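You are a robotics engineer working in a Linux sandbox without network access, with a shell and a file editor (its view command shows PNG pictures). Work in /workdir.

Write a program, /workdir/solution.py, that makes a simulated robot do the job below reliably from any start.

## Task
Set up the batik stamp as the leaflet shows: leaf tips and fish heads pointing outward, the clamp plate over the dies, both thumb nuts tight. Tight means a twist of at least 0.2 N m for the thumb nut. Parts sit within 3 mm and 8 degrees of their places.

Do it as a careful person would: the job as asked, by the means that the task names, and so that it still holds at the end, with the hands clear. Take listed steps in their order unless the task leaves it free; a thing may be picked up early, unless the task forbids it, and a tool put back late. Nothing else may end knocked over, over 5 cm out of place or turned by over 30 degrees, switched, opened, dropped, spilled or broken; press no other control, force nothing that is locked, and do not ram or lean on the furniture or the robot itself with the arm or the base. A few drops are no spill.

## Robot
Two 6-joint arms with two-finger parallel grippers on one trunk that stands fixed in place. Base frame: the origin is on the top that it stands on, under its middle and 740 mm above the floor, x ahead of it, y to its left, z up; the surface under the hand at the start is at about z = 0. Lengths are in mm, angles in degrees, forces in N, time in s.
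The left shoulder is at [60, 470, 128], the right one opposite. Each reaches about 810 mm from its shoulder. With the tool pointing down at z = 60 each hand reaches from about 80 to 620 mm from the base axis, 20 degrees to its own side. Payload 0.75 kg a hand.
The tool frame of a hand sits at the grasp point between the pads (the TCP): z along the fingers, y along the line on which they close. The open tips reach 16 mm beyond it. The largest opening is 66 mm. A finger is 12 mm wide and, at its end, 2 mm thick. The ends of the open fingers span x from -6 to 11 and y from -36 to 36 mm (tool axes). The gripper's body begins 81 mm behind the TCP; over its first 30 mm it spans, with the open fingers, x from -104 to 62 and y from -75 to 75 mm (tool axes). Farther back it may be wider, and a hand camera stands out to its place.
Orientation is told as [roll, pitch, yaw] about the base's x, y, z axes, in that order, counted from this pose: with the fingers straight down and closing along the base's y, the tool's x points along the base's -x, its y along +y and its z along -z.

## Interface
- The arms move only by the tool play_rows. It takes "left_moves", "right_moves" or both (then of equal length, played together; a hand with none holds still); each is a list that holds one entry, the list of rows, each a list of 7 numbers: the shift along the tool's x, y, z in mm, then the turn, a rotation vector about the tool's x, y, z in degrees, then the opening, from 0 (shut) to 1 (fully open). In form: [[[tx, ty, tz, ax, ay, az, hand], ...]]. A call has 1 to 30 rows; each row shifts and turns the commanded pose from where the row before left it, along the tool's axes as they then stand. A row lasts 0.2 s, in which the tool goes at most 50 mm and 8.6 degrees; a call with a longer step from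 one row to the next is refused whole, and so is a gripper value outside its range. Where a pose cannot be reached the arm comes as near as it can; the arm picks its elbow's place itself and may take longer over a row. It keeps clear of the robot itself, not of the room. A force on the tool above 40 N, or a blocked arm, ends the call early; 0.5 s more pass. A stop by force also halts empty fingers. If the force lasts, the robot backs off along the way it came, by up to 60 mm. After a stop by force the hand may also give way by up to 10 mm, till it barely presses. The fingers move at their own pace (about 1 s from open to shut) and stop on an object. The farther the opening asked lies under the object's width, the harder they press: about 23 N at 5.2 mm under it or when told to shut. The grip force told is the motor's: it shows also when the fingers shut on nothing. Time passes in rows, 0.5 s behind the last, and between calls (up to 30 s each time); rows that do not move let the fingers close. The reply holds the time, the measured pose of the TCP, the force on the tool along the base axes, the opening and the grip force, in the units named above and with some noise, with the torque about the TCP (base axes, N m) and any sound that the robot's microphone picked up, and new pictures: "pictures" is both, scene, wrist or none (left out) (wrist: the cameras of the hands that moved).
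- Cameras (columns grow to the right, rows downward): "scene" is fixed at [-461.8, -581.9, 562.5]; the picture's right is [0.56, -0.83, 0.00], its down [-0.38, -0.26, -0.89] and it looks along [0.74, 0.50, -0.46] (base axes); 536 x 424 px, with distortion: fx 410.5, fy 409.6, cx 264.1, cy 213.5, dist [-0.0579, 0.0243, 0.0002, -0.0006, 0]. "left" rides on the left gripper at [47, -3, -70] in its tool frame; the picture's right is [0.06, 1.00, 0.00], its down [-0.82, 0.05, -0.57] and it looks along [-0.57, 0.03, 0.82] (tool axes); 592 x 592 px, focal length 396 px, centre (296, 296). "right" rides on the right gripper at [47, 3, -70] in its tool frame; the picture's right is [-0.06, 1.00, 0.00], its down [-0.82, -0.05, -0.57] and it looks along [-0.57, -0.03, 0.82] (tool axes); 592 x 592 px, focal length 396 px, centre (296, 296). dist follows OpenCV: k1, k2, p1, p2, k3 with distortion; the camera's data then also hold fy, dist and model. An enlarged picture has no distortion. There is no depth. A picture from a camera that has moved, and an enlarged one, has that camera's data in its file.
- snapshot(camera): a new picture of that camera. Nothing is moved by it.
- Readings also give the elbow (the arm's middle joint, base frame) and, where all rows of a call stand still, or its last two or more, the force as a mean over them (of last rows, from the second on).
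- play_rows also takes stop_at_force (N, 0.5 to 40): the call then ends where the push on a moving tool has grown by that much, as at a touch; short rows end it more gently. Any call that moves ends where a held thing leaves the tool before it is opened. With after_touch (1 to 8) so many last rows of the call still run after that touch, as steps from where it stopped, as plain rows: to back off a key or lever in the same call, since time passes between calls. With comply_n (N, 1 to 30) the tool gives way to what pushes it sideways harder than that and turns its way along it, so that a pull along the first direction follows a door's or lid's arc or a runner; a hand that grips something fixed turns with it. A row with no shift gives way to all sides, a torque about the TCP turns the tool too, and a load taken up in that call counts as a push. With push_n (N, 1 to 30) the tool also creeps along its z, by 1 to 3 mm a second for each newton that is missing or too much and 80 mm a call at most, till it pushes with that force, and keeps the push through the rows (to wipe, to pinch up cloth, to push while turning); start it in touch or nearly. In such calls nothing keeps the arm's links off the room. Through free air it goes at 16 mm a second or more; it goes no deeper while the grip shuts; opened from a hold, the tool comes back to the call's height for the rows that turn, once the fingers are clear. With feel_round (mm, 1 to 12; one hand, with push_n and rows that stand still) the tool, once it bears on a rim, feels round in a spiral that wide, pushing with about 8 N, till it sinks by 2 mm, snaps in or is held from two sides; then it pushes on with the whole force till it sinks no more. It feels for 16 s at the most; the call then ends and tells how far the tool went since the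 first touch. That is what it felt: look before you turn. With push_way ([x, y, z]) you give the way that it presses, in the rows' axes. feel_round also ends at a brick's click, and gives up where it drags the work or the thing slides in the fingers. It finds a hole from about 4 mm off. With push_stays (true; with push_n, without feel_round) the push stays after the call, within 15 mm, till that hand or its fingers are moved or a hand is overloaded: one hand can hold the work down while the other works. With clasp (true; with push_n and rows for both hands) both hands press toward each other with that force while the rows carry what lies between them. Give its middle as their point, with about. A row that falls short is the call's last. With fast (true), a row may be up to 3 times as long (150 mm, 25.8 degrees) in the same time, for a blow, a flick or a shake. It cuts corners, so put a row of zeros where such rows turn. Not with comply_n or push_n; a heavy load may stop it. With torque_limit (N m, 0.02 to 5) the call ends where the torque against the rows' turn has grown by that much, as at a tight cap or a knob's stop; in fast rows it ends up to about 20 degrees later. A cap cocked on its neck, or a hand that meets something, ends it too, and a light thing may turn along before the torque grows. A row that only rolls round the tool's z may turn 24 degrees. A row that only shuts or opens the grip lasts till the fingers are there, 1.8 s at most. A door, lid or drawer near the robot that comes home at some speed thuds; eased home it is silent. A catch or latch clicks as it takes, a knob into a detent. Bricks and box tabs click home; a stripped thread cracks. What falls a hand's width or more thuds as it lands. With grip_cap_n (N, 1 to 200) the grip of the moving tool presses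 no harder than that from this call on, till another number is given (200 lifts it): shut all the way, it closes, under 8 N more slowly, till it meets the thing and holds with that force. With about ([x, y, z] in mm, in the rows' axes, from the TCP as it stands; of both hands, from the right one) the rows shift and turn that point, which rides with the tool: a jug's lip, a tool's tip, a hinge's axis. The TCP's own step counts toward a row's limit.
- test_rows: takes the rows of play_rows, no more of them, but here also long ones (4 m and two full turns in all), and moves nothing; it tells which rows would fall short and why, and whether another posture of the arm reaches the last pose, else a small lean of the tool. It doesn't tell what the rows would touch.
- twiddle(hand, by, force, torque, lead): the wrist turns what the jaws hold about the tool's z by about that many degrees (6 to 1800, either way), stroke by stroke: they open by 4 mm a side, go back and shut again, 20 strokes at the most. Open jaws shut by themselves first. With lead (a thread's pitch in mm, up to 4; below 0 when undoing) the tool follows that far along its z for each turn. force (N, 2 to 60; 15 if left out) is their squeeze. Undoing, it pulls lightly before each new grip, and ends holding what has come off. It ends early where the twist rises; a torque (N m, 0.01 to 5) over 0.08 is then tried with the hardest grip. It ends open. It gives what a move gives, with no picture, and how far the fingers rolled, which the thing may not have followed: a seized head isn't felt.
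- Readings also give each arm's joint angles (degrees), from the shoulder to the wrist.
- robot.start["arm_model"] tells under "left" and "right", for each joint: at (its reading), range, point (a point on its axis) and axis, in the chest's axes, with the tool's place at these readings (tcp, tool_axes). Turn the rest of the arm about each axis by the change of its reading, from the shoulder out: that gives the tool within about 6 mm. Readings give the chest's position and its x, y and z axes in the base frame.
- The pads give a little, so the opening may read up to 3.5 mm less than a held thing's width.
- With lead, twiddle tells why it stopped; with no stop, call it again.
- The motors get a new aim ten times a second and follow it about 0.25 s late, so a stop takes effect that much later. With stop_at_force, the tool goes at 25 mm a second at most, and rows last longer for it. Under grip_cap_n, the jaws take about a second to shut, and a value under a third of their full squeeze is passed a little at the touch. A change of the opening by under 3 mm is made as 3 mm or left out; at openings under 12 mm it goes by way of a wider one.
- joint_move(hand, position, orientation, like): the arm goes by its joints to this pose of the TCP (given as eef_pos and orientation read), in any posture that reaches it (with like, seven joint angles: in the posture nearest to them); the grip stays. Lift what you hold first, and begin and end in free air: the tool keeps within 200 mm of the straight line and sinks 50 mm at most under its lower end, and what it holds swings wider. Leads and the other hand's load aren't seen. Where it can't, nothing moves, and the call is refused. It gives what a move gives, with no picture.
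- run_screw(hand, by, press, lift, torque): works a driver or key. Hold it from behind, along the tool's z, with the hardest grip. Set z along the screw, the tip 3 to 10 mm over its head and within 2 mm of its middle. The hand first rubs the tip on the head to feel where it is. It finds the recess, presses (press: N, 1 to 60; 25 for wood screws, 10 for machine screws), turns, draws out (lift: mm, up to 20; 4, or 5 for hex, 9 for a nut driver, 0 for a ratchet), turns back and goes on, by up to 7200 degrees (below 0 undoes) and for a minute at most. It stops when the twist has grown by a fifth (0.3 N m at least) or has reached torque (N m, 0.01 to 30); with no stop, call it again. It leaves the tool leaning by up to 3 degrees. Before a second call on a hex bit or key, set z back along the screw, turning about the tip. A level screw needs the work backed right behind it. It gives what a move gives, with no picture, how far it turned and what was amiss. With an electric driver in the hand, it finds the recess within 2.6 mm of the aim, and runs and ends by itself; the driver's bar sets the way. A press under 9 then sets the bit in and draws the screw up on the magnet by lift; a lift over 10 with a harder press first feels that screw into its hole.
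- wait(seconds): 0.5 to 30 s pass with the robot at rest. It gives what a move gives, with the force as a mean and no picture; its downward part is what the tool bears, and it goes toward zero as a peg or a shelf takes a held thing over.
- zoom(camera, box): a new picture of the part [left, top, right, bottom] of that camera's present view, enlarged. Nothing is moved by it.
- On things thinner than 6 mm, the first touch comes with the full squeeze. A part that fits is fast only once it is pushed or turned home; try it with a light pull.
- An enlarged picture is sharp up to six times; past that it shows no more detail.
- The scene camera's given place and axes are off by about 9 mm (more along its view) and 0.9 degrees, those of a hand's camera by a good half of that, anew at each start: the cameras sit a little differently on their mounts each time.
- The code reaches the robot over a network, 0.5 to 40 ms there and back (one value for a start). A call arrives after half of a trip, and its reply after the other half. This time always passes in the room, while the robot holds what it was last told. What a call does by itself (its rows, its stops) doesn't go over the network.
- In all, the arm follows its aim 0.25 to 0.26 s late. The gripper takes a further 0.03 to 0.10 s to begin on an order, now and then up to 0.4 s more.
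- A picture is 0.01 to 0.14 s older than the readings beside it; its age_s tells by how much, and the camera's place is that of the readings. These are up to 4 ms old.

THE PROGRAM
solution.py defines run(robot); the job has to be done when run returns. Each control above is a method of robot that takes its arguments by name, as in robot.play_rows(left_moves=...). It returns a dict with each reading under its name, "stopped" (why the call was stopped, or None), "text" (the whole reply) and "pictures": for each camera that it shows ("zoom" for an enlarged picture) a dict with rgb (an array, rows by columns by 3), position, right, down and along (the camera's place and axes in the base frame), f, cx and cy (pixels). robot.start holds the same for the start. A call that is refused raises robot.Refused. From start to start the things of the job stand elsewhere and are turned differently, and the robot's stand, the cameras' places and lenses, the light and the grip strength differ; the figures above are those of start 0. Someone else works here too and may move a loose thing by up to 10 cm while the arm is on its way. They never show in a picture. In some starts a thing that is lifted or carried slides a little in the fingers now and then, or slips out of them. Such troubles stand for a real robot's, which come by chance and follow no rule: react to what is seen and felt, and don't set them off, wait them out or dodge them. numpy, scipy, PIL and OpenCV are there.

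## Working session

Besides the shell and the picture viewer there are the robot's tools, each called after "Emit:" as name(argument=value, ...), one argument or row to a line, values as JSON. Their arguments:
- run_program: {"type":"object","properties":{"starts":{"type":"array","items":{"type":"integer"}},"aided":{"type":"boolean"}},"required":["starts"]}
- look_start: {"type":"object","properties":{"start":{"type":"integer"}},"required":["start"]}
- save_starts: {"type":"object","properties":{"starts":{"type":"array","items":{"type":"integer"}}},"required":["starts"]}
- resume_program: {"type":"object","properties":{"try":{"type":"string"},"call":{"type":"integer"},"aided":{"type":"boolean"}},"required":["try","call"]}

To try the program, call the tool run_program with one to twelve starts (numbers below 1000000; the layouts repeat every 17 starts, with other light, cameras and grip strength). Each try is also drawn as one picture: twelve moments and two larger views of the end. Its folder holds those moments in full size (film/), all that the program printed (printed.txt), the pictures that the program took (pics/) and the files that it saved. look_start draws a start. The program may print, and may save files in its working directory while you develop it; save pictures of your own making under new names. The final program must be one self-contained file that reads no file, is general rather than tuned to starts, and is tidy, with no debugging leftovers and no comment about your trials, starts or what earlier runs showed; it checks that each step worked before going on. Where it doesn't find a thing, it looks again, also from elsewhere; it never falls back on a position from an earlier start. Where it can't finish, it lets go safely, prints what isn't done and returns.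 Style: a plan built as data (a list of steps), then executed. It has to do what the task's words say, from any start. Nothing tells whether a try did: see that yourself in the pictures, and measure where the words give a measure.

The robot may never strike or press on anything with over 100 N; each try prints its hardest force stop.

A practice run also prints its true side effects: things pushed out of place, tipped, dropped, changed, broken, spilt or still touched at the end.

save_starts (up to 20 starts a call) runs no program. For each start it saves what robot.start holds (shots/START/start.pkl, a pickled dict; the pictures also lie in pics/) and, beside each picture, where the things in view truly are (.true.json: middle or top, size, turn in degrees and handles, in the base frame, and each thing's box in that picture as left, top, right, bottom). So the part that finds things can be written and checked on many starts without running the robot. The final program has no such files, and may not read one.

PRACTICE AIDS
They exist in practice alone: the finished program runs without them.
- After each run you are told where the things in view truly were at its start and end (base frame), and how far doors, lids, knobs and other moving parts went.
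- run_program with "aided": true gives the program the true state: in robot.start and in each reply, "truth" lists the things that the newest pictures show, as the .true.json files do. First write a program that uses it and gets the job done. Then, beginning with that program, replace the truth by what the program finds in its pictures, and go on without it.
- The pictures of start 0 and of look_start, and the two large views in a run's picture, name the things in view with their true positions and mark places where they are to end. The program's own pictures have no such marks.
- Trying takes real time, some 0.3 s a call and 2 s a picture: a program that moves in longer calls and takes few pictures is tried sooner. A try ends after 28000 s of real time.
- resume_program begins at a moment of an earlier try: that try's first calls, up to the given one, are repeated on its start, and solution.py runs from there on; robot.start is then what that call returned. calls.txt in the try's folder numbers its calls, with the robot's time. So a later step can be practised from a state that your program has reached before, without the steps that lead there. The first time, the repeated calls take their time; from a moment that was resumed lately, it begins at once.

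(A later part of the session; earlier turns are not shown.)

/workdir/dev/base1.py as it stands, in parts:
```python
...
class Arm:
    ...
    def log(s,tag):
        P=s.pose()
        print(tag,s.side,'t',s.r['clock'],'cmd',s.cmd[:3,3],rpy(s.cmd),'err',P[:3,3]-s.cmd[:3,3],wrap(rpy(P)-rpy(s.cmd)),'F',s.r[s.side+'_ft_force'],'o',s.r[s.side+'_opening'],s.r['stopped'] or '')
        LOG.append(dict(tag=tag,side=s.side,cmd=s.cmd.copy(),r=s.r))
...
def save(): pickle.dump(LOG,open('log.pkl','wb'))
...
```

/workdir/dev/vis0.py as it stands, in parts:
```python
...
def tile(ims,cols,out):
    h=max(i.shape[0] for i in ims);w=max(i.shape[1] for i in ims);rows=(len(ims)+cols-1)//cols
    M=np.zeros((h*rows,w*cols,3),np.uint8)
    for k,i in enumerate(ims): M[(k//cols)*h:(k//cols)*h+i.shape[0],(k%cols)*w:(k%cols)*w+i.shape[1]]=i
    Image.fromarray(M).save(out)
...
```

View /workdir/pics/m1.png

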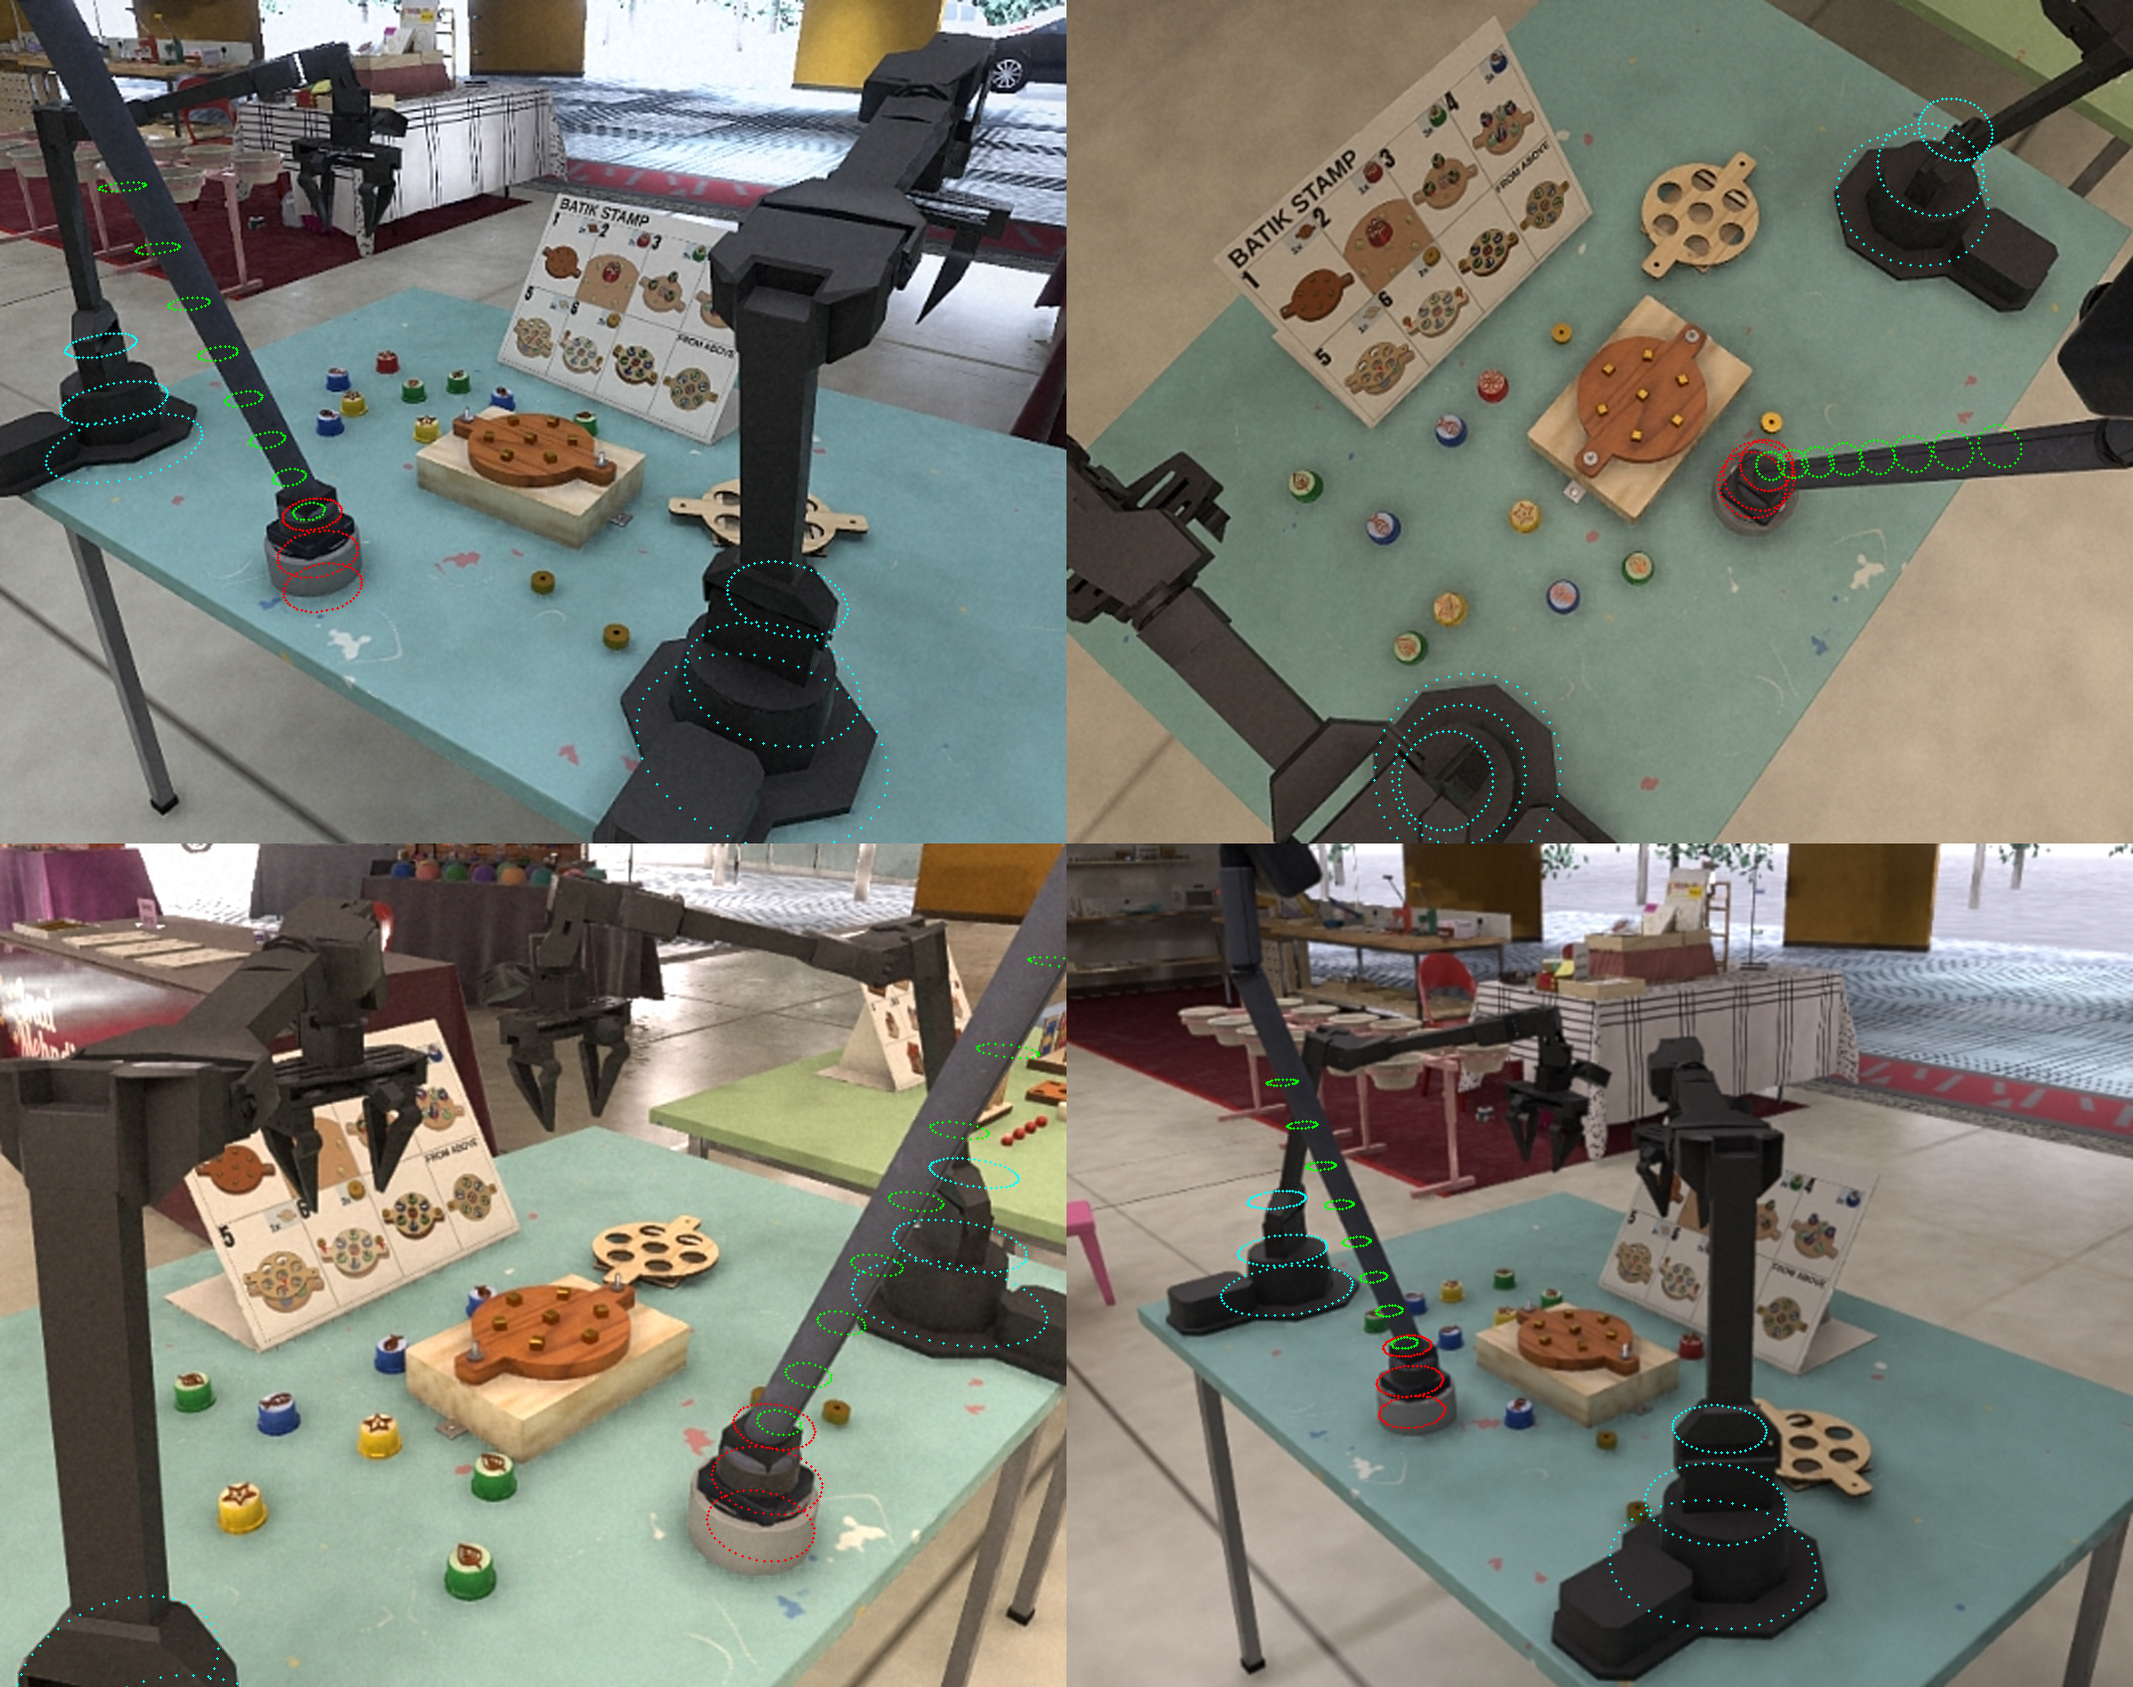

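View /workdir/pics/m2.png

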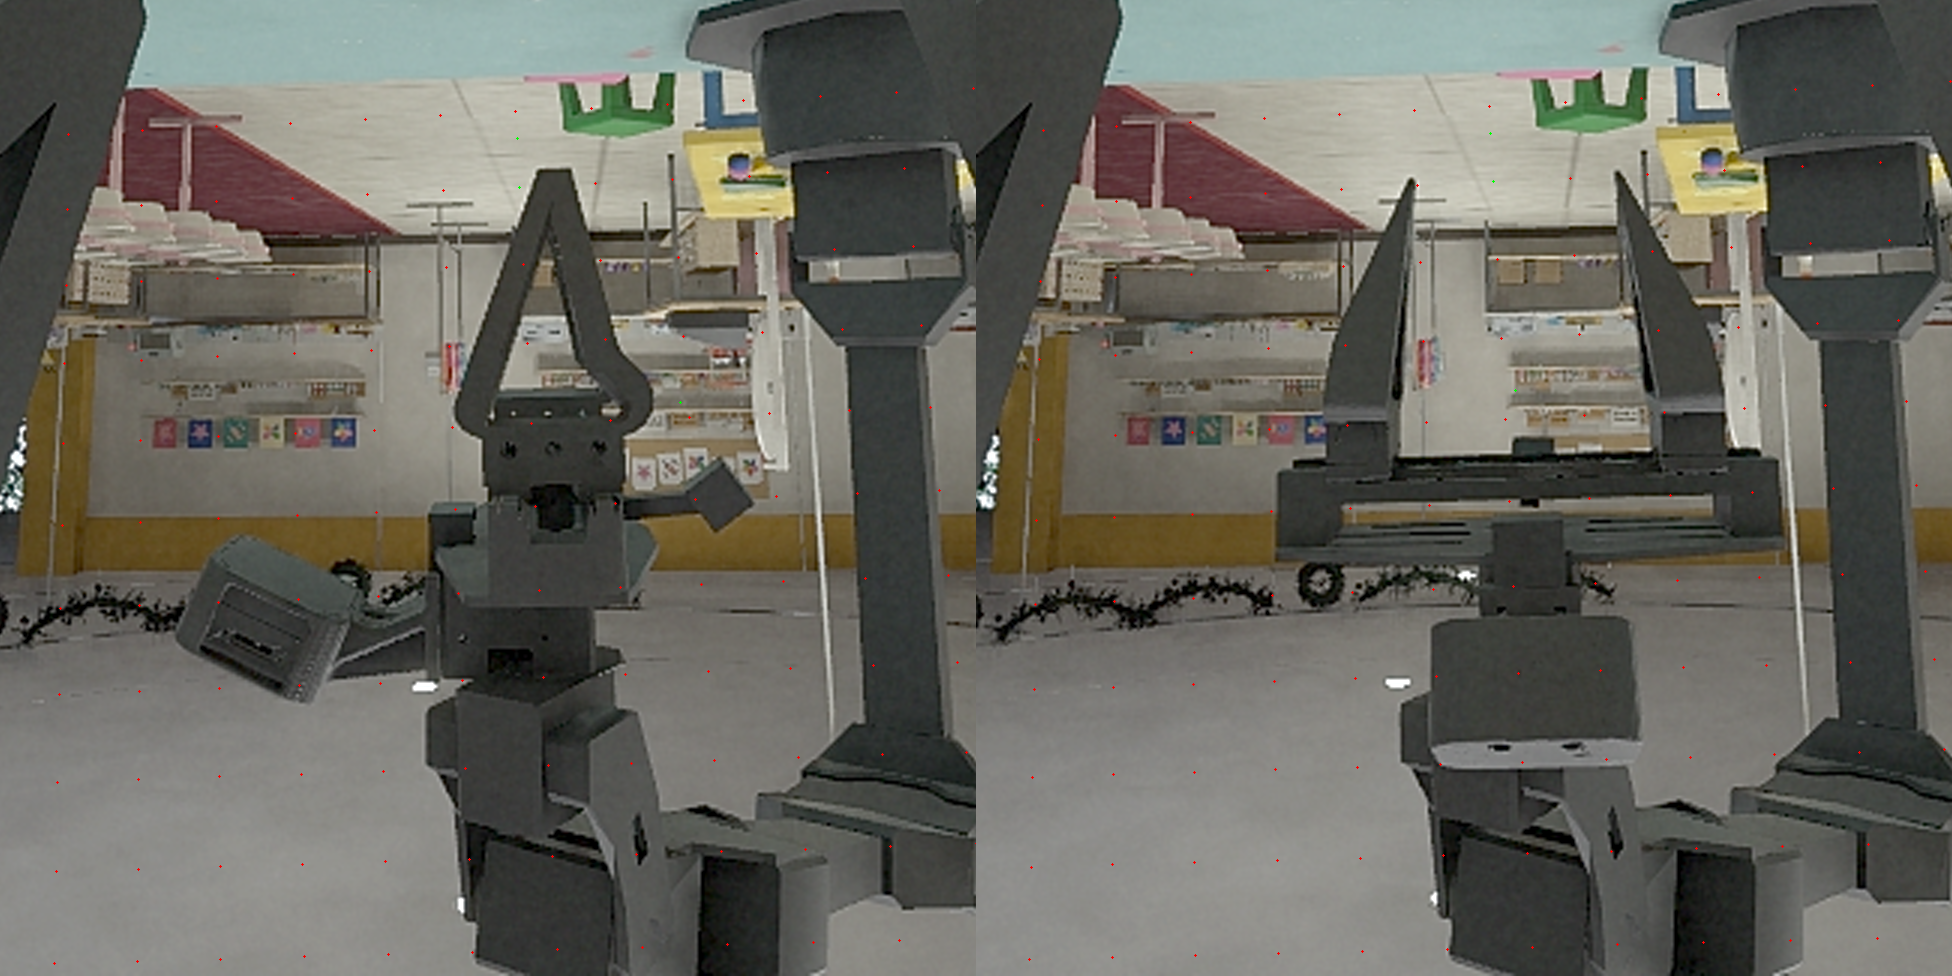

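```bash
cd /workdir; df -h . | tail -1; ls runs/008_start1 runs/008_start1/pics | head -40; head -5 runs/008_start1/calls.txt; cat > /tmp/a.py <<'E'
import pickle
L=pickle.load(open('runs/008_start1/log.pkl','rb'))
r=L[3]['r']
for k,v in r.items():
    if k=='pictures': print({a:{x:y for x,y in b.items() if x!='rgb'} for a,b in v.items()})
    elif k!='truth': print(k,repr(v))
E
python3 /tmp/a.py; cat dev/an5.py | head -30
```

```text
/dev/vda        252G  1.8G   80G   3% /
runs/008_start1:
calls.txt
film
film.png
log.pkl
pics
printed.txt
solution.py

runs/008_start1/pics:
000_left.json
000_left.png
000_right.json
000_right.png
000_scene.json
000_scene.png
009_left.json
009_left.png
010_zoom.json
010_zoom.png
012_left.json
012_left.png
013_zoom.json
013_zoom.png
015_left.json
015_left.png
017_zoom.json
017_zoom.png
019_left.json
019_left.png
020_zoom.json
020_zoom.png
022_left.json
022_left.png
024_zoom.json
024_zoom.png
026_left.json
026_left.png
027_zoom.json
027_zoom.png
1 0.1 s test_rows
2 2.4 s play_rows
3 2.4 s test_rows
4 3.9 s play_rows
5 3.9 s test_rows
stopped None
text "clock: 7.2\nleft_eef_pos: [97.5, 274.6, 85.8]\nleft_orientation: [-0.8, -0.5, 0.3]\nleft_ft_force: [-0.3, -1.3, 3.8]\nleft_mean force: [-1.12, -1.25, 2.95]\nleft_ft_torque: [0.07, 0.09, 0.16]\nleft_opening: 65.9\nleft_gripper_force: 0.0\nleft_joint angles: [79.5, -24.3, 0.0, 142.2, -0.3, 61.2, 79.9]\nleft_elbow: [47.0, 538.0, 426.0]\nright_eef_pos: [249.6, -298.5, 200.8]\nright_orientation: [0.4, -0.3, 30.1]\nright_ft_force: [2.7, 4.0, 1.0]\nright_mean force: [3.06, 4.1, 2.08]\nright_ft_torque: [-0.09, 0.05, -0.12]\nright_opening: 65.9\nright_gripper_force: 0.1\nright_joint angles: [41.9, -19.5, 0.0, 115.3, 0.3, 83.9, 11.7]\nright_elbow: [26.9, -499.1, 431.2]\nleft joints allow a turn about the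 tool's z of: [250.0, -90.0]\nchest position: [-0.2, 0.1, 128.0]\nchest axes: [[1.0, 0.0, 0.0], [0.0, 1.0, 0.0], [0.0, 0.0, 1.0]]"
clock 7.2
left_eef_pos [97.5, 274.6, 85.8]
left_orientation [-0.8, -0.5, 0.3]
left_ft_force [-0.3, -1.3, 3.8]
left_mean force [-1.12, -1.25, 2.95]
left_ft_torque [0.07, 0.09, 0.16]
left_opening 65.9
left_gripper_force 0.0
left_joint angles [79.5, -24.3, 0.0, 142.2, -0.3, 61.2, 79.9]
left_elbow [47.0, 538.0, 426.0]
right_eef_pos [249.6, -298.5, 200.8]
right_orientation [0.4, -0.3, 30.1]
right_ft_force [2.7, 4.0, 1.0]
right_mean force [3.06, 4.1, 2.08]
right_ft_torque [-0.09, 0.05, -0.12]
right_opening 65.9
right_gripper_force 0.1
right_joint angles [41.9, -19.5, 0.0, 115.3, 0.3, 83.9, 11.7]
right_elbow [26.9, -499.1, 431.2]
left joints allow a turn about the tool's z of [250.0, -90.0]
chest position [-0.2, 0.1, 128.0]
chest axes [[1.0, 0.0, 0.0], [0.0, 1.0, 0.0], [0.0, 0.0, 1.0]]
{'left': {'position': array([ 49.4, 271.9, 155.5]), 'right': array([-0.0669,  0.9977, -0.0145]), 'down': array([0.8113, 0.0628, 0.5814]), 'along': array([ 0.5809,  0.0271, -0.8136]), 'f': 395.7, 'cx': 296.0, 'cy': 296.0, 'age_s': 0.04}}
import sys;sys.path.insert(0,'dev')
from base1 import *
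from PIL import Image,ImageDraw
st=pickle.load(open('shots/1/start.pkl','rb'));L=pickle.load(open('runs/006_start1/log.pkl','rb'))
K=Kin(st,'right');QC=[];QM=[];QR=[]
for l in L[1:]:
    r=l['r'];q=np.array(r['right_joint angles'])[[0,1,3,4,5,6]]
    QM.append(K.ik(mk(r['right_eef_pos'],r['right_orientation']),q));QC.append(K.ik(l['cmd'],q));QR.append(q)
QM=np.array(QM);QC=np.array(QC);QR=np.array(QR)
im=Image.new('RGB',(1800,1320),'white');d=ImageDraw.Draw(im)
for j in range(6):
    c=QC[0,j]
    for k in np.arange(-1,2.1,.5): d.line([(0,j*220+150-k*70),(1800,j*220+150-k*70)],fill=(225,225,225))
    for A,col in((QC,'red'),(QR,'cyan'),(QM,'blue')):
        d.line([(i*6,j*220+150-(v-c)*70) for i,v in enumerate(A[:,j])],fill=col)
im.save('pics/m1.png')
```

```bash
mkdir -p /workdir/src && cd /workdir && cat > src/p0_head.py <<'E'
"""Sets up the batik stamp: seven dies on their pegs, the clamp plate, two thumb nuts.

Lengths are in mm and angles in degrees. A pose is a 4 x 4 matrix in the base frame; the
pose of a part has its origin in the middle of its underside.
"""
from dataclasses import dataclass
from itertools import product

import cv2
import numpy as np
from numpy.linalg import inv, norm
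from scipy.optimize import least_squares
from scipy.spatial.transform import Rotation


class Trouble(Exception):
    """A step did not go as it should."""


# ---------------------------------------------------------------- geometry

def wrap(angle, period=360):
    return (angle + period / 2) % period - period / 2


def heading(angle):
    """Unit vectors in the plane."""
    return np.stack([np.cos(np.radians(angle)), np.sin(np.radians(angle))], -1)


def bearing(vector):
    return np.degrees(np.arctan2(vector[..., 1], vector[..., 0]))


def shift(x=0.0, y=0.0, z=0.0):
    offset = np.stack(np.broadcast_arrays(x, y, z), -1)
    pose = np.tile(np.eye(4), offset.shape[:-1] + (1, 1))
    pose[..., :3, 3] = offset
    return pose


def turn(axis, angle):
    i, j = {"x": (1, 2), "y": (2, 0), "z": (0, 1)}[axis]
    angle = np.radians(angle)
    pose = np.tile(np.eye(4), np.shape(angle) + (1, 1))
    pose[..., i, i] = pose[..., j, j] = np.cos(angle)
    pose[..., j, i] = np.sin(angle)
    pose[..., i, j] = -np.sin(angle)
    return pose


def upright(x, y, z=0.0, yaw=0.0):
    return shift(x, y, z) @ turn("z", yaw)


def to_pose(step):
    """The pose that a shift and a rotation vector stand for."""
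    step = np.asarray(step, float)
    pose = shift(step[..., 0], step[..., 1], step[..., 2])
    pose[..., :3, :3] = Rotation.from_rotvec(step[..., 3:], degrees=True).as_matrix()
    return pose


def to_step(pose):
    spin = Rotation.from_matrix(pose[..., :3, :3]).as_rotvec(degrees=True)
    return np.concatenate([pose[..., :3, 3], spin], -1)


def apply(pose, points):
    return np.asarray(points) @ np.swapaxes(pose[..., :3, :3], -1, -2) + pose[..., None, :3, 3]


def yaw_of(pose):
    return bearing(pose[..., :2, 0])


def lean_of(pose):
    return np.degrees(np.arccos(np.clip(pose[..., 2, 2], -1, 1)))


def grid(*axes):
    """Every combination of the values, as one flat array for each axis."""
    return [a.ravel() for a in np.meshgrid(*axes, indexing="ij")]


FINGERS_DOWN = turn("y", 180)
E
cat > src/p1_arm.py <<'E'


# ---------------------------------------------------------------- the arms

JOINT_LOW = np.array([-170, -85, 14, -165, 12, -170])
JOINT_HIGH = np.array([170, 78, 160, 165, 122, 170])
JOINT_FRICTION = np.array([0.25, 0.45, 0.45, 0.2, 0.2, 0.45])
FULL_OPENING = 66.0
ROW_SHIFT, ROW_TURN = 35.0, 8.0

# Expected size of an arm's errors: joint zeros, camera mount, bending, seat on the table.
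ERROR_SIZE = np.array([3.0] * 6 + [4.0] * 3 + [0.6] * 3 + [0.5] * 3 + [1.0] * 3 + [0.1] * 3)


class Arm:
    """One arm. Postures q are joint angles as read; pose(q) is where the tool truly is."""

    def __init__(self, robot, side):
        self.robot, self.side = robot, side
        start = robot.start
        model = start["arm_model"][side]
        chest = shift(*start["chest position"])
        chest[:3, :3] = np.transpose(start["chest axes"])
        points = apply(chest, [model["point"][i] for i in (1, 3, 5)] + [model["tcp"]])
        self.shoulder = points[0]
        self.links = norm(np.diff(points, axis=0), axis=1)
        self.errors = np.zeros(len(ERROR_SIZE))
        self.take_reading(start)
        self.lens = inv(self.chain(self.q)[-1]) @ camera_pose(start["pictures"][side])
        self.aim = self.q.copy()
        self.way = np.zeros(6)
        self.friction = JOINT_FRICTION.copy()
        self.jaws = FULL_OPENING

    def chain(self, q):
        """Frames of elbow, wrist and tool."""
        upper, fore, hand = self.links
        waist = shift(*self.shoulder) @ turn("z", q[..., 0])
        elbow = waist @ turn("y", q[..., 1]) @ shift(z=upper)
        wrist = elbow @ turn("y", q[..., 2]) @ shift(z=fore)
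        tool = wrist @ turn("z", q[..., 3]) @ turn("y", q[..., 4]) @ turn("z", q[..., 5])
        return elbow, wrist, tool @ shift(z=hand)

    def unchain(self, tool):
        upper, fore, hand = self.links
        to_wrist = tool[..., :3, 3] - hand * tool[..., :3, 2] - self.shoulder
        cosine = (norm(to_wrist, axis=-1) ** 2 - upper ** 2 - fore ** 2) / (2 * upper * fore)
        bend = np.arccos(np.clip(cosine, -1, 1))
        lift = (np.arctan2(norm(to_wrist[..., :2], axis=-1), to_wrist[..., 2])
                - np.arctan2(fore * np.sin(bend), upper + fore * np.cos(bend)))
        waist, lift, bend = bearing(to_wrist), np.degrees(lift), np.degrees(bend)
        rest = turn("y", -lift - bend) @ turn("z", -waist) @ tool
        roll = np.degrees(np.arctan2(rest[..., 2, 1], -rest[..., 2, 0]))
        return np.stack([waist, lift, bend, bearing(rest[..., :2, 2]), lean_of(rest), roll], -1)

    def misreading(self, q):
        """True joint angles less the read ones: zero errors and bending under weight."""
        upper, fore = np.sin(np.radians(q[..., 1])), np.sin(np.radians(q[..., 1] + q[..., 2]))
        hand = np.sin(np.radians(q[..., 1] + q[..., 2] + q[..., 4]))
        none = np.zeros_like(upper)
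        loads = [none, 0.55 * upper + 0.38 * fore + 0.09 * hand, 0.8 * fore + 0.2 * hand,
                 none, hand, none]
        return self.errors[:6] + np.stack(loads, -1) * self.errors[[12, 12, 13, 13, 14, 14]]

    def seat(self):
        return shift(*self.shoulder) @ to_pose(self.errors[15:]) @ shift(*-self.shoulder)

    def pose(self, q=None):
        q = self.q if q is None else q
        return self.seat() @ self.chain(q + self.misreading(q))[-1]

    def mount(self):
        return self.lens @ to_pose(self.errors[6:12])

    def solve(self, pose):
        true = self.unchain(inv(self.seat()) @ pose)
        return true - self.misreading(true - self.misreading(true))

    def take_reading(self, reply):
        self.reply = reply
        roll, pitch, yaw = reply[self.side + "_orientation"]
        self.q = self.unchain(upright(*reply[self.side + "_eef_pos"], yaw)
                              @ turn("y", pitch) @ turn("x", roll) @ FINGERS_DOWN)
        self.opening = reply[self.side + "_opening"]
        self.force = np.array(reply[self.side + "_ft_force"])

    def call(self, control, **arguments):
        try:
            reply = getattr(self.robot, control)(**arguments)
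        except self.robot.Refused as refusal:
            raise Trouble(f"{control} was refused: {refusal}") from refusal
        self.take_reading(reply)
        return reply

    def play(self, aims, **options):
        """Sends the joints' aim through these postures, one to a row."""
        for first in range(0, len(aims), 30):
            part = np.vstack([self.aim, aims[first:first + 30]])
            poses = self.chain(part)[-1]
            rows = [[*map(float, step), self.jaws / FULL_OPENING]
                    for step in to_step(inv(poses[:-1]) @ poses[1:])]
            reply = self.call("play_rows", **{self.side + "_moves": [rows]}, **options)
            self.aim = part[-1]
            if reply["stopped"] or "out of reach" in reply["text"]:
                self.aim, self.way = self.q.copy(), np.zeros(6)
                raise Trouble(f"the {self.side} arm stopped short: {reply['stopped']}")

    def follow(self, path, pace=1.0):
        """Runs along a finely divided path, leading each joint by its friction."""
        path = np.asarray(path)
        moved = path[-1] - path[max(0, len(path) - 4)]
        way = np.where(np.abs(moved) > 0.05, np.sign(moved), self.way)
        lead = np.linspace(self.aim - path[0], self.aim - self.q
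                           + (way - self.way) * self.friction, len(path))
        aims = path + lead
        poses = self.chain(aims)[-1]
        steps = to_step(inv(poses[:-1]) @ poses[1:])
        effort = np.maximum(norm(steps[:, :3], axis=1) / (ROW_SHIFT * pace),
                            norm(steps[:, 3:], axis=1) / ROW_TURN)
        along = np.r_[0, np.cumsum(effort + 1e-6)]
        sizes = np.r_[0.5, np.ones(int(along[-1])), 0.6, 0.2]
        marks = np.cumsum(sizes) / sizes.sum() * along[-1]
        self.play(np.stack([np.interp(marks, along, joint) for joint in aims.T], -1))
        self.way = way
E
cat > src/tail_log.py <<'E'


import pickle, time, traceback
np.set_printoptions(precision=2, suppress=True, linewidth=200)
LOG = []
class Spy:
    def __init__(s, robot):
        s.robot, s.start, s.Refused = robot, robot.start, robot.Refused
        LOG.append(('start', {}, robot.start))
    def __getattr__(s, name):
        def f(**kw):
            try:
                r = getattr(s.robot, name)(**kw)
            except s.Refused as e:
                LOG.append((name, kw, 'refused ' + str(e))); raise
            LOG.append((name, kw, r))
            return r
        return f
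def logged(body):
    def run(robot):
        try:
            body(Spy(robot))
        except Exception:
            print(traceback.format_exc())
        finally:
            pickle.dump(LOG, open('log.pkl', 'wb'))
    return run
E
cat > src/t_ctrl.py <<'E'
def camera_pose(p):
    T=shift(*p['position']);T[:3,:3]=Rotation.from_matrix(np.transpose([p['right'],p['down'],p['along']])).as_matrix();return T
def probe(robot):
    A=Arm(robot,'right');L=Arm(robot,'left')
    L.follow(np.linspace(L.q,L.solve(upright(300,420,280)@FINGERS_DOWN),30))
    for x,y,yaw in ((250,-60,60),(260,-10,150),(240,-200,-40)):
        g=A.solve(upright(x,y,130,yaw)@FINGERS_DOWN)
        A.follow(np.linspace(A.q,g,40))
        print('arrive',A.q-g,A.aim-A.q,A.way)
        # slow ramps of all joints together
        for step,rows in((.08,1),(.25,3)):
          for way in (1,-1,1,-1):
            for k in range(int(1.7/step)):
                q0=A.q.copy();A.play(np.linspace(A.aim,A.aim+way*step*np.array([.6,1,1,.6,.6,1]),rows+1)[1:])
                print('R',step,way,*np.round(A.aim-g,3),*np.round(A.q-g,3),*A.force)
run=logged(probe)
E
cat src/p0_head.py src/p1_arm.py src/tail_log.py src/t_ctrl.py > solution.py
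```

```text
(no output)
```

Emit:
run_program(
  starts=[3,8],
  aided=true,
)

```text
start 3: the program ran to its end; ended at 271 s after 328 calls; force stops 0; side effects: none; picture: runs/009_start3/film.png
truly, at the start (base frame, mm): flower die middle [122.0, 93.0, 14.0], turned 111.0 degrees; leaf die middle [361.0, -26.0, 14.0], turned -21.0 degrees; fish die middle [319.0, 105.0, 14.0], turned -77.0 degrees; leaf die middle [12.0, 127.0, 14.0], turned 46.0 degrees; fish die middle [342.0, 269.0, 14.0], turned -35.0 degrees; leaf die middle [367.0, 174.0, 14.0], turned -80.0 degrees; fish die middle [92.0, 322.0, 14.0], turned -116.0 degrees; clamp plate middle [277.0, -416.0, 15.0], turned -70.0 degrees; thumb nut middle [293.0, -151.0, 7.0], turned 84.0 degrees; thumb nut middle [373.0, -130.0, 7.0], turned 102.0 degrees; stamp block middle [175.0, -100.0, 45.0], turned -90.0 degrees; star die middle [202.0, 94.0, 14.0], turned -50.0 degrees; leaflet middle [523.0, -53.0, 133.0], turned -89.0 degrees; star die middle [200.0, 236.0, 14.0], turned -80.0 degrees
truly, at the end (base frame, mm): flower die middle [122.0, 93.0, 14.0], turned 111.0 degrees; leaf die middle [361.0, -26.0, 14.0], turned -21.0 degrees; fish die middle [319.0, 105.0, 14.0], turned -77.0 degrees; leaf die middle [12.0, 127.0, 14.0], turned 46.0 degrees; fish die middle [342.0, 269.0, 14.0], turned -35.0 degrees; leaf die middle [367.0, 174.0, 14.0], turned -80.0 degrees; fish die middle [92.0, 322.0, 14.0], turned -116.0 degrees; clamp plate middle [277.0, -416.0, 15.0], turned -70.0 degrees; thumb nut middle [293.0, -151.0, 7.0], turned 84.0 degrees; thumb nut middle [373.0, -130.0, 7.0], turned 102.0 degrees; stamp block middle [175.0, -100.0, 45.0], turned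 -90.0 degrees; plate rest middle [277.0, -416.0, 6.0], turned -70.0 degrees; leaflet middle [523.0, -53.0, 133.0], turned -89.0 degrees; star die middle [202.0, 94.0, 14.0], turned -50.0 degrees; star die middle [200.0, 236.0, 14.0], turned -80.0 degrees
 -1.154 0.515 2.4 3.8 -1.3
R 0.08 -1 -0.814 -1.61 0.318 0.034 -0.528 0.305 -0.664 -1.686 1.317 0.453 -1.094 0.588 0.8 3.1 -2.8
R 0.25 1 -0.664 -1.36 0.568 0.184 -0.378 0.555 -0.678 -1.697 1.324 0.388 -0.779 0.494 -0.3 0.9 -1.6
R 0.25 1 -0.514 -1.11 0.818 0.334 -0.228 0.805 -0.666 -1.705 1.354 0.267 -0.889 0.647 2.4 3.2 1.4
R 0.25 1 -0.364 -0.86 1.068 0.484 -0.078 1.055 -0.501 -1.747 1.723 0.633 -0.857 0.786 1.9 1.7 1.8
R 0.25 1 -0.214 -0.61 1.318 0.634 0.072 1.305 -0.312 -1.548 1.8 0.619 -0.429 1.076 0.6 -1.7 1.1
R 0.25 1 -0.064 -0.36 1.568 0.784 0.222 1.555 -0.263 -1.438 2.087 0.993 -0.472 1.19 0.2 -0.3 2.6
R 0.25 1 0.086 -0.11 1.818 0.934 0.372 1.805 -0.138 -1.244 2.341 0.983 -0.322 1.813 1.5 -0.4 3.6
R 0.25 -1 -0.064 -0.36 1.568 0.784 0.222 1.555 -0.119 -1.197 2.432 0.909 -0.249 1.856 -0.6 -1.1 -0.7
R 0.25 -1 -0.214 -0.61 1.318 0.634 0.072 1.305 -0.173 -1.162 2.269 0.975 -0.323 1.28 -2.5 -3.9 -3.3
R 0.25 -1 -0.364 -0.86 1.068 0.484 -0.078 1.055 -0.178 -1.181 2.203 0.706 -0.606 1.172 -0.6 0.7 -3.4
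R 0.25 -1 -0.514 -1.11 0.818 0.334 -0.228 0.805 -0.403 -1.319 1.808 0.726 -0.678 0.945 0.5 3.2 -2.8
R 0.25 -1 -0.664 -1.36 0.568 0.184 -0.378 0.555 -0.505 -1.39 1.764 0.264 -0.809 0.804 -0.9 0.6 -4.6
R 0.25 -1 -0.814 -1.61 0.318 0.034 -0.528 0.305 -0.642 -1.606 1.383 0.292 -0.818 0.661 0.0 1.0 -4.7
R 0.25 1 -0.664 -1.36 0.568 0.184 -0.378 0.555 -0.709 -1.663 1.369 0.374 -0.958 0.569 1.0 2.2 -0.7
R 0.25 1 -0.514 -1.11 0.818 0.334 -0.228 0.805 -0.663 -1.633 1.436 0.49 -0.968 0.675 2.4 4.8 1.2
R 0.25 1 -0.364 -0.86 1.068 0.484 -0.078 1.055 -0.497 -1.679 1.504 0.525 -0.695 0.928 2.1 1.8 2.0
R 0.25 1 -0.214 -0.61 1.318 0.634 0.072 1.305 -0.277 -1.687 1.793 0.486 -0.469 1.158 1.3 0.1 3.1
R 0.25 1 -0.064 -0.36 1.568 0.784 0.222 1.555 -0.281 -1.477 2.15 0.888 -0.481 1.109 1.3 -0.1 2.6
R 0.25 1 0.086 -0.11 1.818 0.934 0.372 1.805 -0.11 -1.253 2.39 0.862 -0.446 1.783 1.3 -0.6 2.5
R 0.25 -1 -0.064 -0.36 1.568 0.784 0.222 1.555 -0.071 -1.113 2.421 1.007 -0.327 1.369 -2.0 -2.3 0.3
R 0.25 -1 -0.214 -0.61 1.318 0.634 0.072 1.305 -0.123 -1.16 2.369 0.882 -0.311 1.163 -2.6 -3.5 -2.7
R 0.25 -1 -0.364 -0.86 1.068 0.484 -0.078 1.055 -0.103 -1.13 2.168 0.826 -0.537 1.204 -2.0 -0.8 -3.4
R 0.25 -1 -0.514 -1.11 0.818 0.334 -0.228 0.805 -0.262 -1.305 1.974 0.529 -0.734 1.053 0.2 2.0 -3.6
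R 0.25 -1 -0.664 -1.36 0.568 0.184 -0.378 0.555 -0.553 -1.445 1.727 0.568 -0.853 0.752 -0.3 1.4 -5.3
R 0.25 -1 -0.814 -1.61 0.318 0.034 -0.528 0.305 -0.751 -1.564 1.418 0.513 -0.916 0.178 0.3 0.9 -3.8

start 8: the program ran to its end; ended at 278 s after 328 calls; force stops 0; side effects: none; picture: runs/009_start8/film.png
truly, at the start (base frame, mm): flower die middle [289.0, 173.0, 14.0], turned -71.0 degrees; leaf die middle [155.0, 172.0, 14.0], turned -71.0 degrees; fish die middle [323.0, -174.0, 14.0], turned -100.0 degrees; leaf die middle [306.0, 63.0, 14.0], turned -62.0 degrees; fish die middle [368.0, -69.0, 14.0], turned 95.0 degrees; leaf die middle [386.0, 307.0, 14.0], turned -110.0 degrees; fish die middle [32.0, 294.0, 14.0], turned -157.0 degrees; clamp plate middle [243.0, -399.0, 15.0], turned -93.0 degrees; thumb nut middle [373.0, -286.0, 7.0], turned -73.0 degrees; stamp block middle [175.0, -100.0, 45.0], turned -90.0 degrees; leaflet middle [528.0, -12.0, 133.0], turned -97.0 degrees; star die middle [202.0, 94.0, 14.0], turned -50.0 degrees; plate rest middle [243.0, -399.0, 6.0], turned -93.0 degrees
truly, at the end (base frame, mm): flower die middle [289.0, 173.0, 14.0], turned -71.0 degrees; leaf die middle [155.0, 172.0, 14.0], turned -71.0 degrees; fish die middle [323.0, -174.0, 14.0], turned -100.0 degrees; leaf die middle [306.0, 63.0, 14.0], turned -62.0 degrees; fish die middle [368.0, -69.0, 14.0], turned 95.0 degrees; leaf die middle [386.0, 307.0, 14.0], turned -110.0 degrees; fish die middle [32.0, 294.0, 14.0], turned -157.0 degrees; clamp plate middle [243.0, -399.0, 15.0], turned -93.0 degrees; thumb nut middle [373.0, -286.0, 7.0], turned -73.0 degrees; stamp block middle [175.0, -100.0, 45.0], turned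 -90.0 degrees; plate rest middle [243.0, -399.0, 6.0], turned -93.0 degrees; star die middle [202.0, 94.0, 14.0], turned -50.0 degrees; leaflet middle [528.0, -12.0, 133.0], turned -97.0 degrees
9 -2.2
R 0.08 -1 -0.875 -2.333 0.939 0.344 -0.645 0.568 -0.73 -1.742 1.374 0.508 -0.696 0.402 -0.4 1.3 -2.5
R 0.25 1 -0.725 -2.083 1.189 0.494 -0.495 0.818 -0.767 -1.902 1.372 0.368 -0.723 0.813 1.6 2.2 -0.3
R 0.25 1 -0.575 -1.833 1.439 0.644 -0.345 1.068 -0.731 -1.908 1.377 0.498 -0.537 0.907 1.8 1.8 0.4
R 0.25 1 -0.425 -1.583 1.689 0.794 -0.195 1.318 -0.618 -1.897 1.603 0.576 -0.18 1.09 0.3 -1.6 1.4
R 0.25 1 -0.275 -1.333 1.939 0.944 -0.045 1.568 -0.571 -1.853 1.981 0.948 -0.249 1.306 1.8 0.7 2.9
R 0.25 1 -0.125 -1.083 2.189 1.094 0.105 1.818 -0.346 -1.637 2.227 0.813 -0.194 1.672 1.2 0.0 3.7
R 0.25 1 0.025 -0.833 2.439 1.244 0.255 2.068 -0.145 -1.385 2.523 1.019 -0.169 2.092 0.6 0.3 1.3
R 0.25 -1 -0.125 -1.083 2.189 1.094 0.105 1.818 -0.185 -1.303 2.516 1.236 -0.166 1.574 -0.1 1.2 0.5
R 0.25 -1 -0.275 -1.333 1.939 0.944 -0.045 1.568 -0.125 -1.304 2.493 1.01 -0.212 1.615 -1.8 -2.2 -3.3
R 0.25 -1 -0.425 -1.583 1.689 0.794 -0.195 1.318 -0.127 -1.28 2.296 0.541 -0.279 1.582 -0.5 1.2 -3.4
R 0.25 -1 -0.575 -1.833 1.439 0.644 -0.345 1.068 -0.25 -1.405 2.026 0.571 -0.391 1.352 -1.0 1.7 -2.9
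R 0.25 -1 -0.725 -2.083 1.189 0.494 -0.495 0.818 -0.43 -1.709 1.878 0.472 -0.631 1.109 -0.5 1.0 -3.9
R 0.25 -1 -0.875 -2.333 0.939 0.344 -0.645 0.568 -0.764 -1.695 1.38 0.529 -0.552 0.661 -1.1 1.6 -4.5
R 0.25 1 -0.725 -2.083 1.189 0.494 -0.495 0.818 -0.79 -1.76 1.393 0.397 -0.687 0.679 1.0 0.5 -1.8
R 0.25 1 -0.575 -1.833 1.439 0.644 -0.345 1.068 -0.773 -1.717 1.384 0.527 -0.536 0.752 1.4 1.1 1.3
R 0.25 1 -0.425 -1.583 1.689 0.794 -0.195 1.318 -0.779 -1.745 1.739 0.659 -0.677 0.799 2.0 3.5 1.6
R 0.25 1 -0.275 -1.333 1.939 0.944 -0.045 1.568 -0.553 -1.74 1.874 0.843 -0.24 1.16 -0.1 0.1 2.9
R 0.25 1 -0.125 -1.083 2.189 1.094 0.105 1.818 -0.354 -1.526 2.083 0.811 -0.158 1.464 2.6 0.3 3.0
R 0.25 1 0.025 -0.833 2.439 1.244 0.255 2.068 -0.209 -1.398 2.476 1.101 -0.214 1.6 1.9 0.6 2.5
R 0.25 -1 -0.125 -1.083 2.189 1.094 0.105 1.818 -0.152 -1.334 2.53 1.146 -0.037 1.64 -0.4 -1.1 0.0
R 0.25 -1 -0.275 -1.333 1.939 0.944 -0.045 1.568 -0.235 -1.319 2.532 1.023 -0.135 1.5 -1.5 -1.1 -2.0
R 0.25 -1 -0.425 -1.583 1.689 0.794 -0.195 1.318 -0.171 -1.265 2.299 0.633 -0.411 1.605 -0.4 -0.2 -3.2
R 0.25 -1 -0.575 -1.833 1.439 0.644 -0.345 1.068 -0.416 -1.348 2.106 0.69 -0.44 1.142 -0.9 0.3 -3.9
R 0.25 -1 -0.725 -2.083 1.189 0.494 -0.495 0.818 -0.456 -1.488 1.672 0.579 -0.659 1.047 -0.3 -1.0 -3.7
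R 0.25 -1 -0.875 -2.333 0.939 0.344 -0.645 0.568 -0.771 -2.052 1.583 0.451 -0.994 0.682 -1.7 -0.9 -4.5
```

```bash
cd /workdir; cat > dev/plot.py <<'E'
import numpy as np
from PIL import Image,ImageDraw
def plot(panels,out,w=1900,h=220):
    im=Image.new('RGB',(w,h*len(panels)),'white');d=ImageDraw.Draw(im)
    for j,(series,gs) in enumerate(panels):
        lo=min(np.min(s) for s in series);hi=max(np.max(s) for s in series)+1e-9
        Y=lambda v:j*h+h-8-(v-lo)/(hi-lo)*(h-16)
        for k in np.arange(np.ceil(lo/gs),hi/gs)*gs: d.line([(0,Y(k)),(w,Y(k))],fill=(225,225,225));d.text((0,Y(k)-10),'%.2f'%k,fill='black')
        for s,c in zip(series,('red','blue','green','orange','black','cyan')):
            d.line([(30+i*(w-30)/len(s),Y(v)) for i,v in enumerate(s)],fill=c)
    im.save(out)
E
cat > /tmp/a.py <<'E'
import sys;sys.path.insert(0,'dev')
from plot import *
L=open('runs/009_start3/printed.txt').read().split('\n')
print([l for l in L if l.startswith('arr')])
D=np.array([[float(x) for x in l.split()[1:]] for l in L if l.startswith('R ')])
plot([([D[:,2+j],D[:,8+j]],.5) for j in range(6)],'pics/m1.png')
E
python3 /tmp/a.py
```

```text
['arrive [ 0.13  0.39  0.12 -0.16  0.    0.16] [ 0.12 -0.84  0.33  0.16 -0.2  -0.61] [ 1. -1.  1.  0. -1. -1.]', 'arrive [-0.38 -0.31 -0.84 -0.28  0.48  0.34] [ 0.27  0.51 -0.73  0.1   0.21 -0.51] [ 1.  1. -1.  0.  1. -1.]', 'arrive [-0.67 -1.67  0.62  0.2  -0.88 -0.13] [-0.15  0.06 -0.31 -0.17  0.36  0.43] [-1. -1.  1.  0. -1.  1.]']
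```

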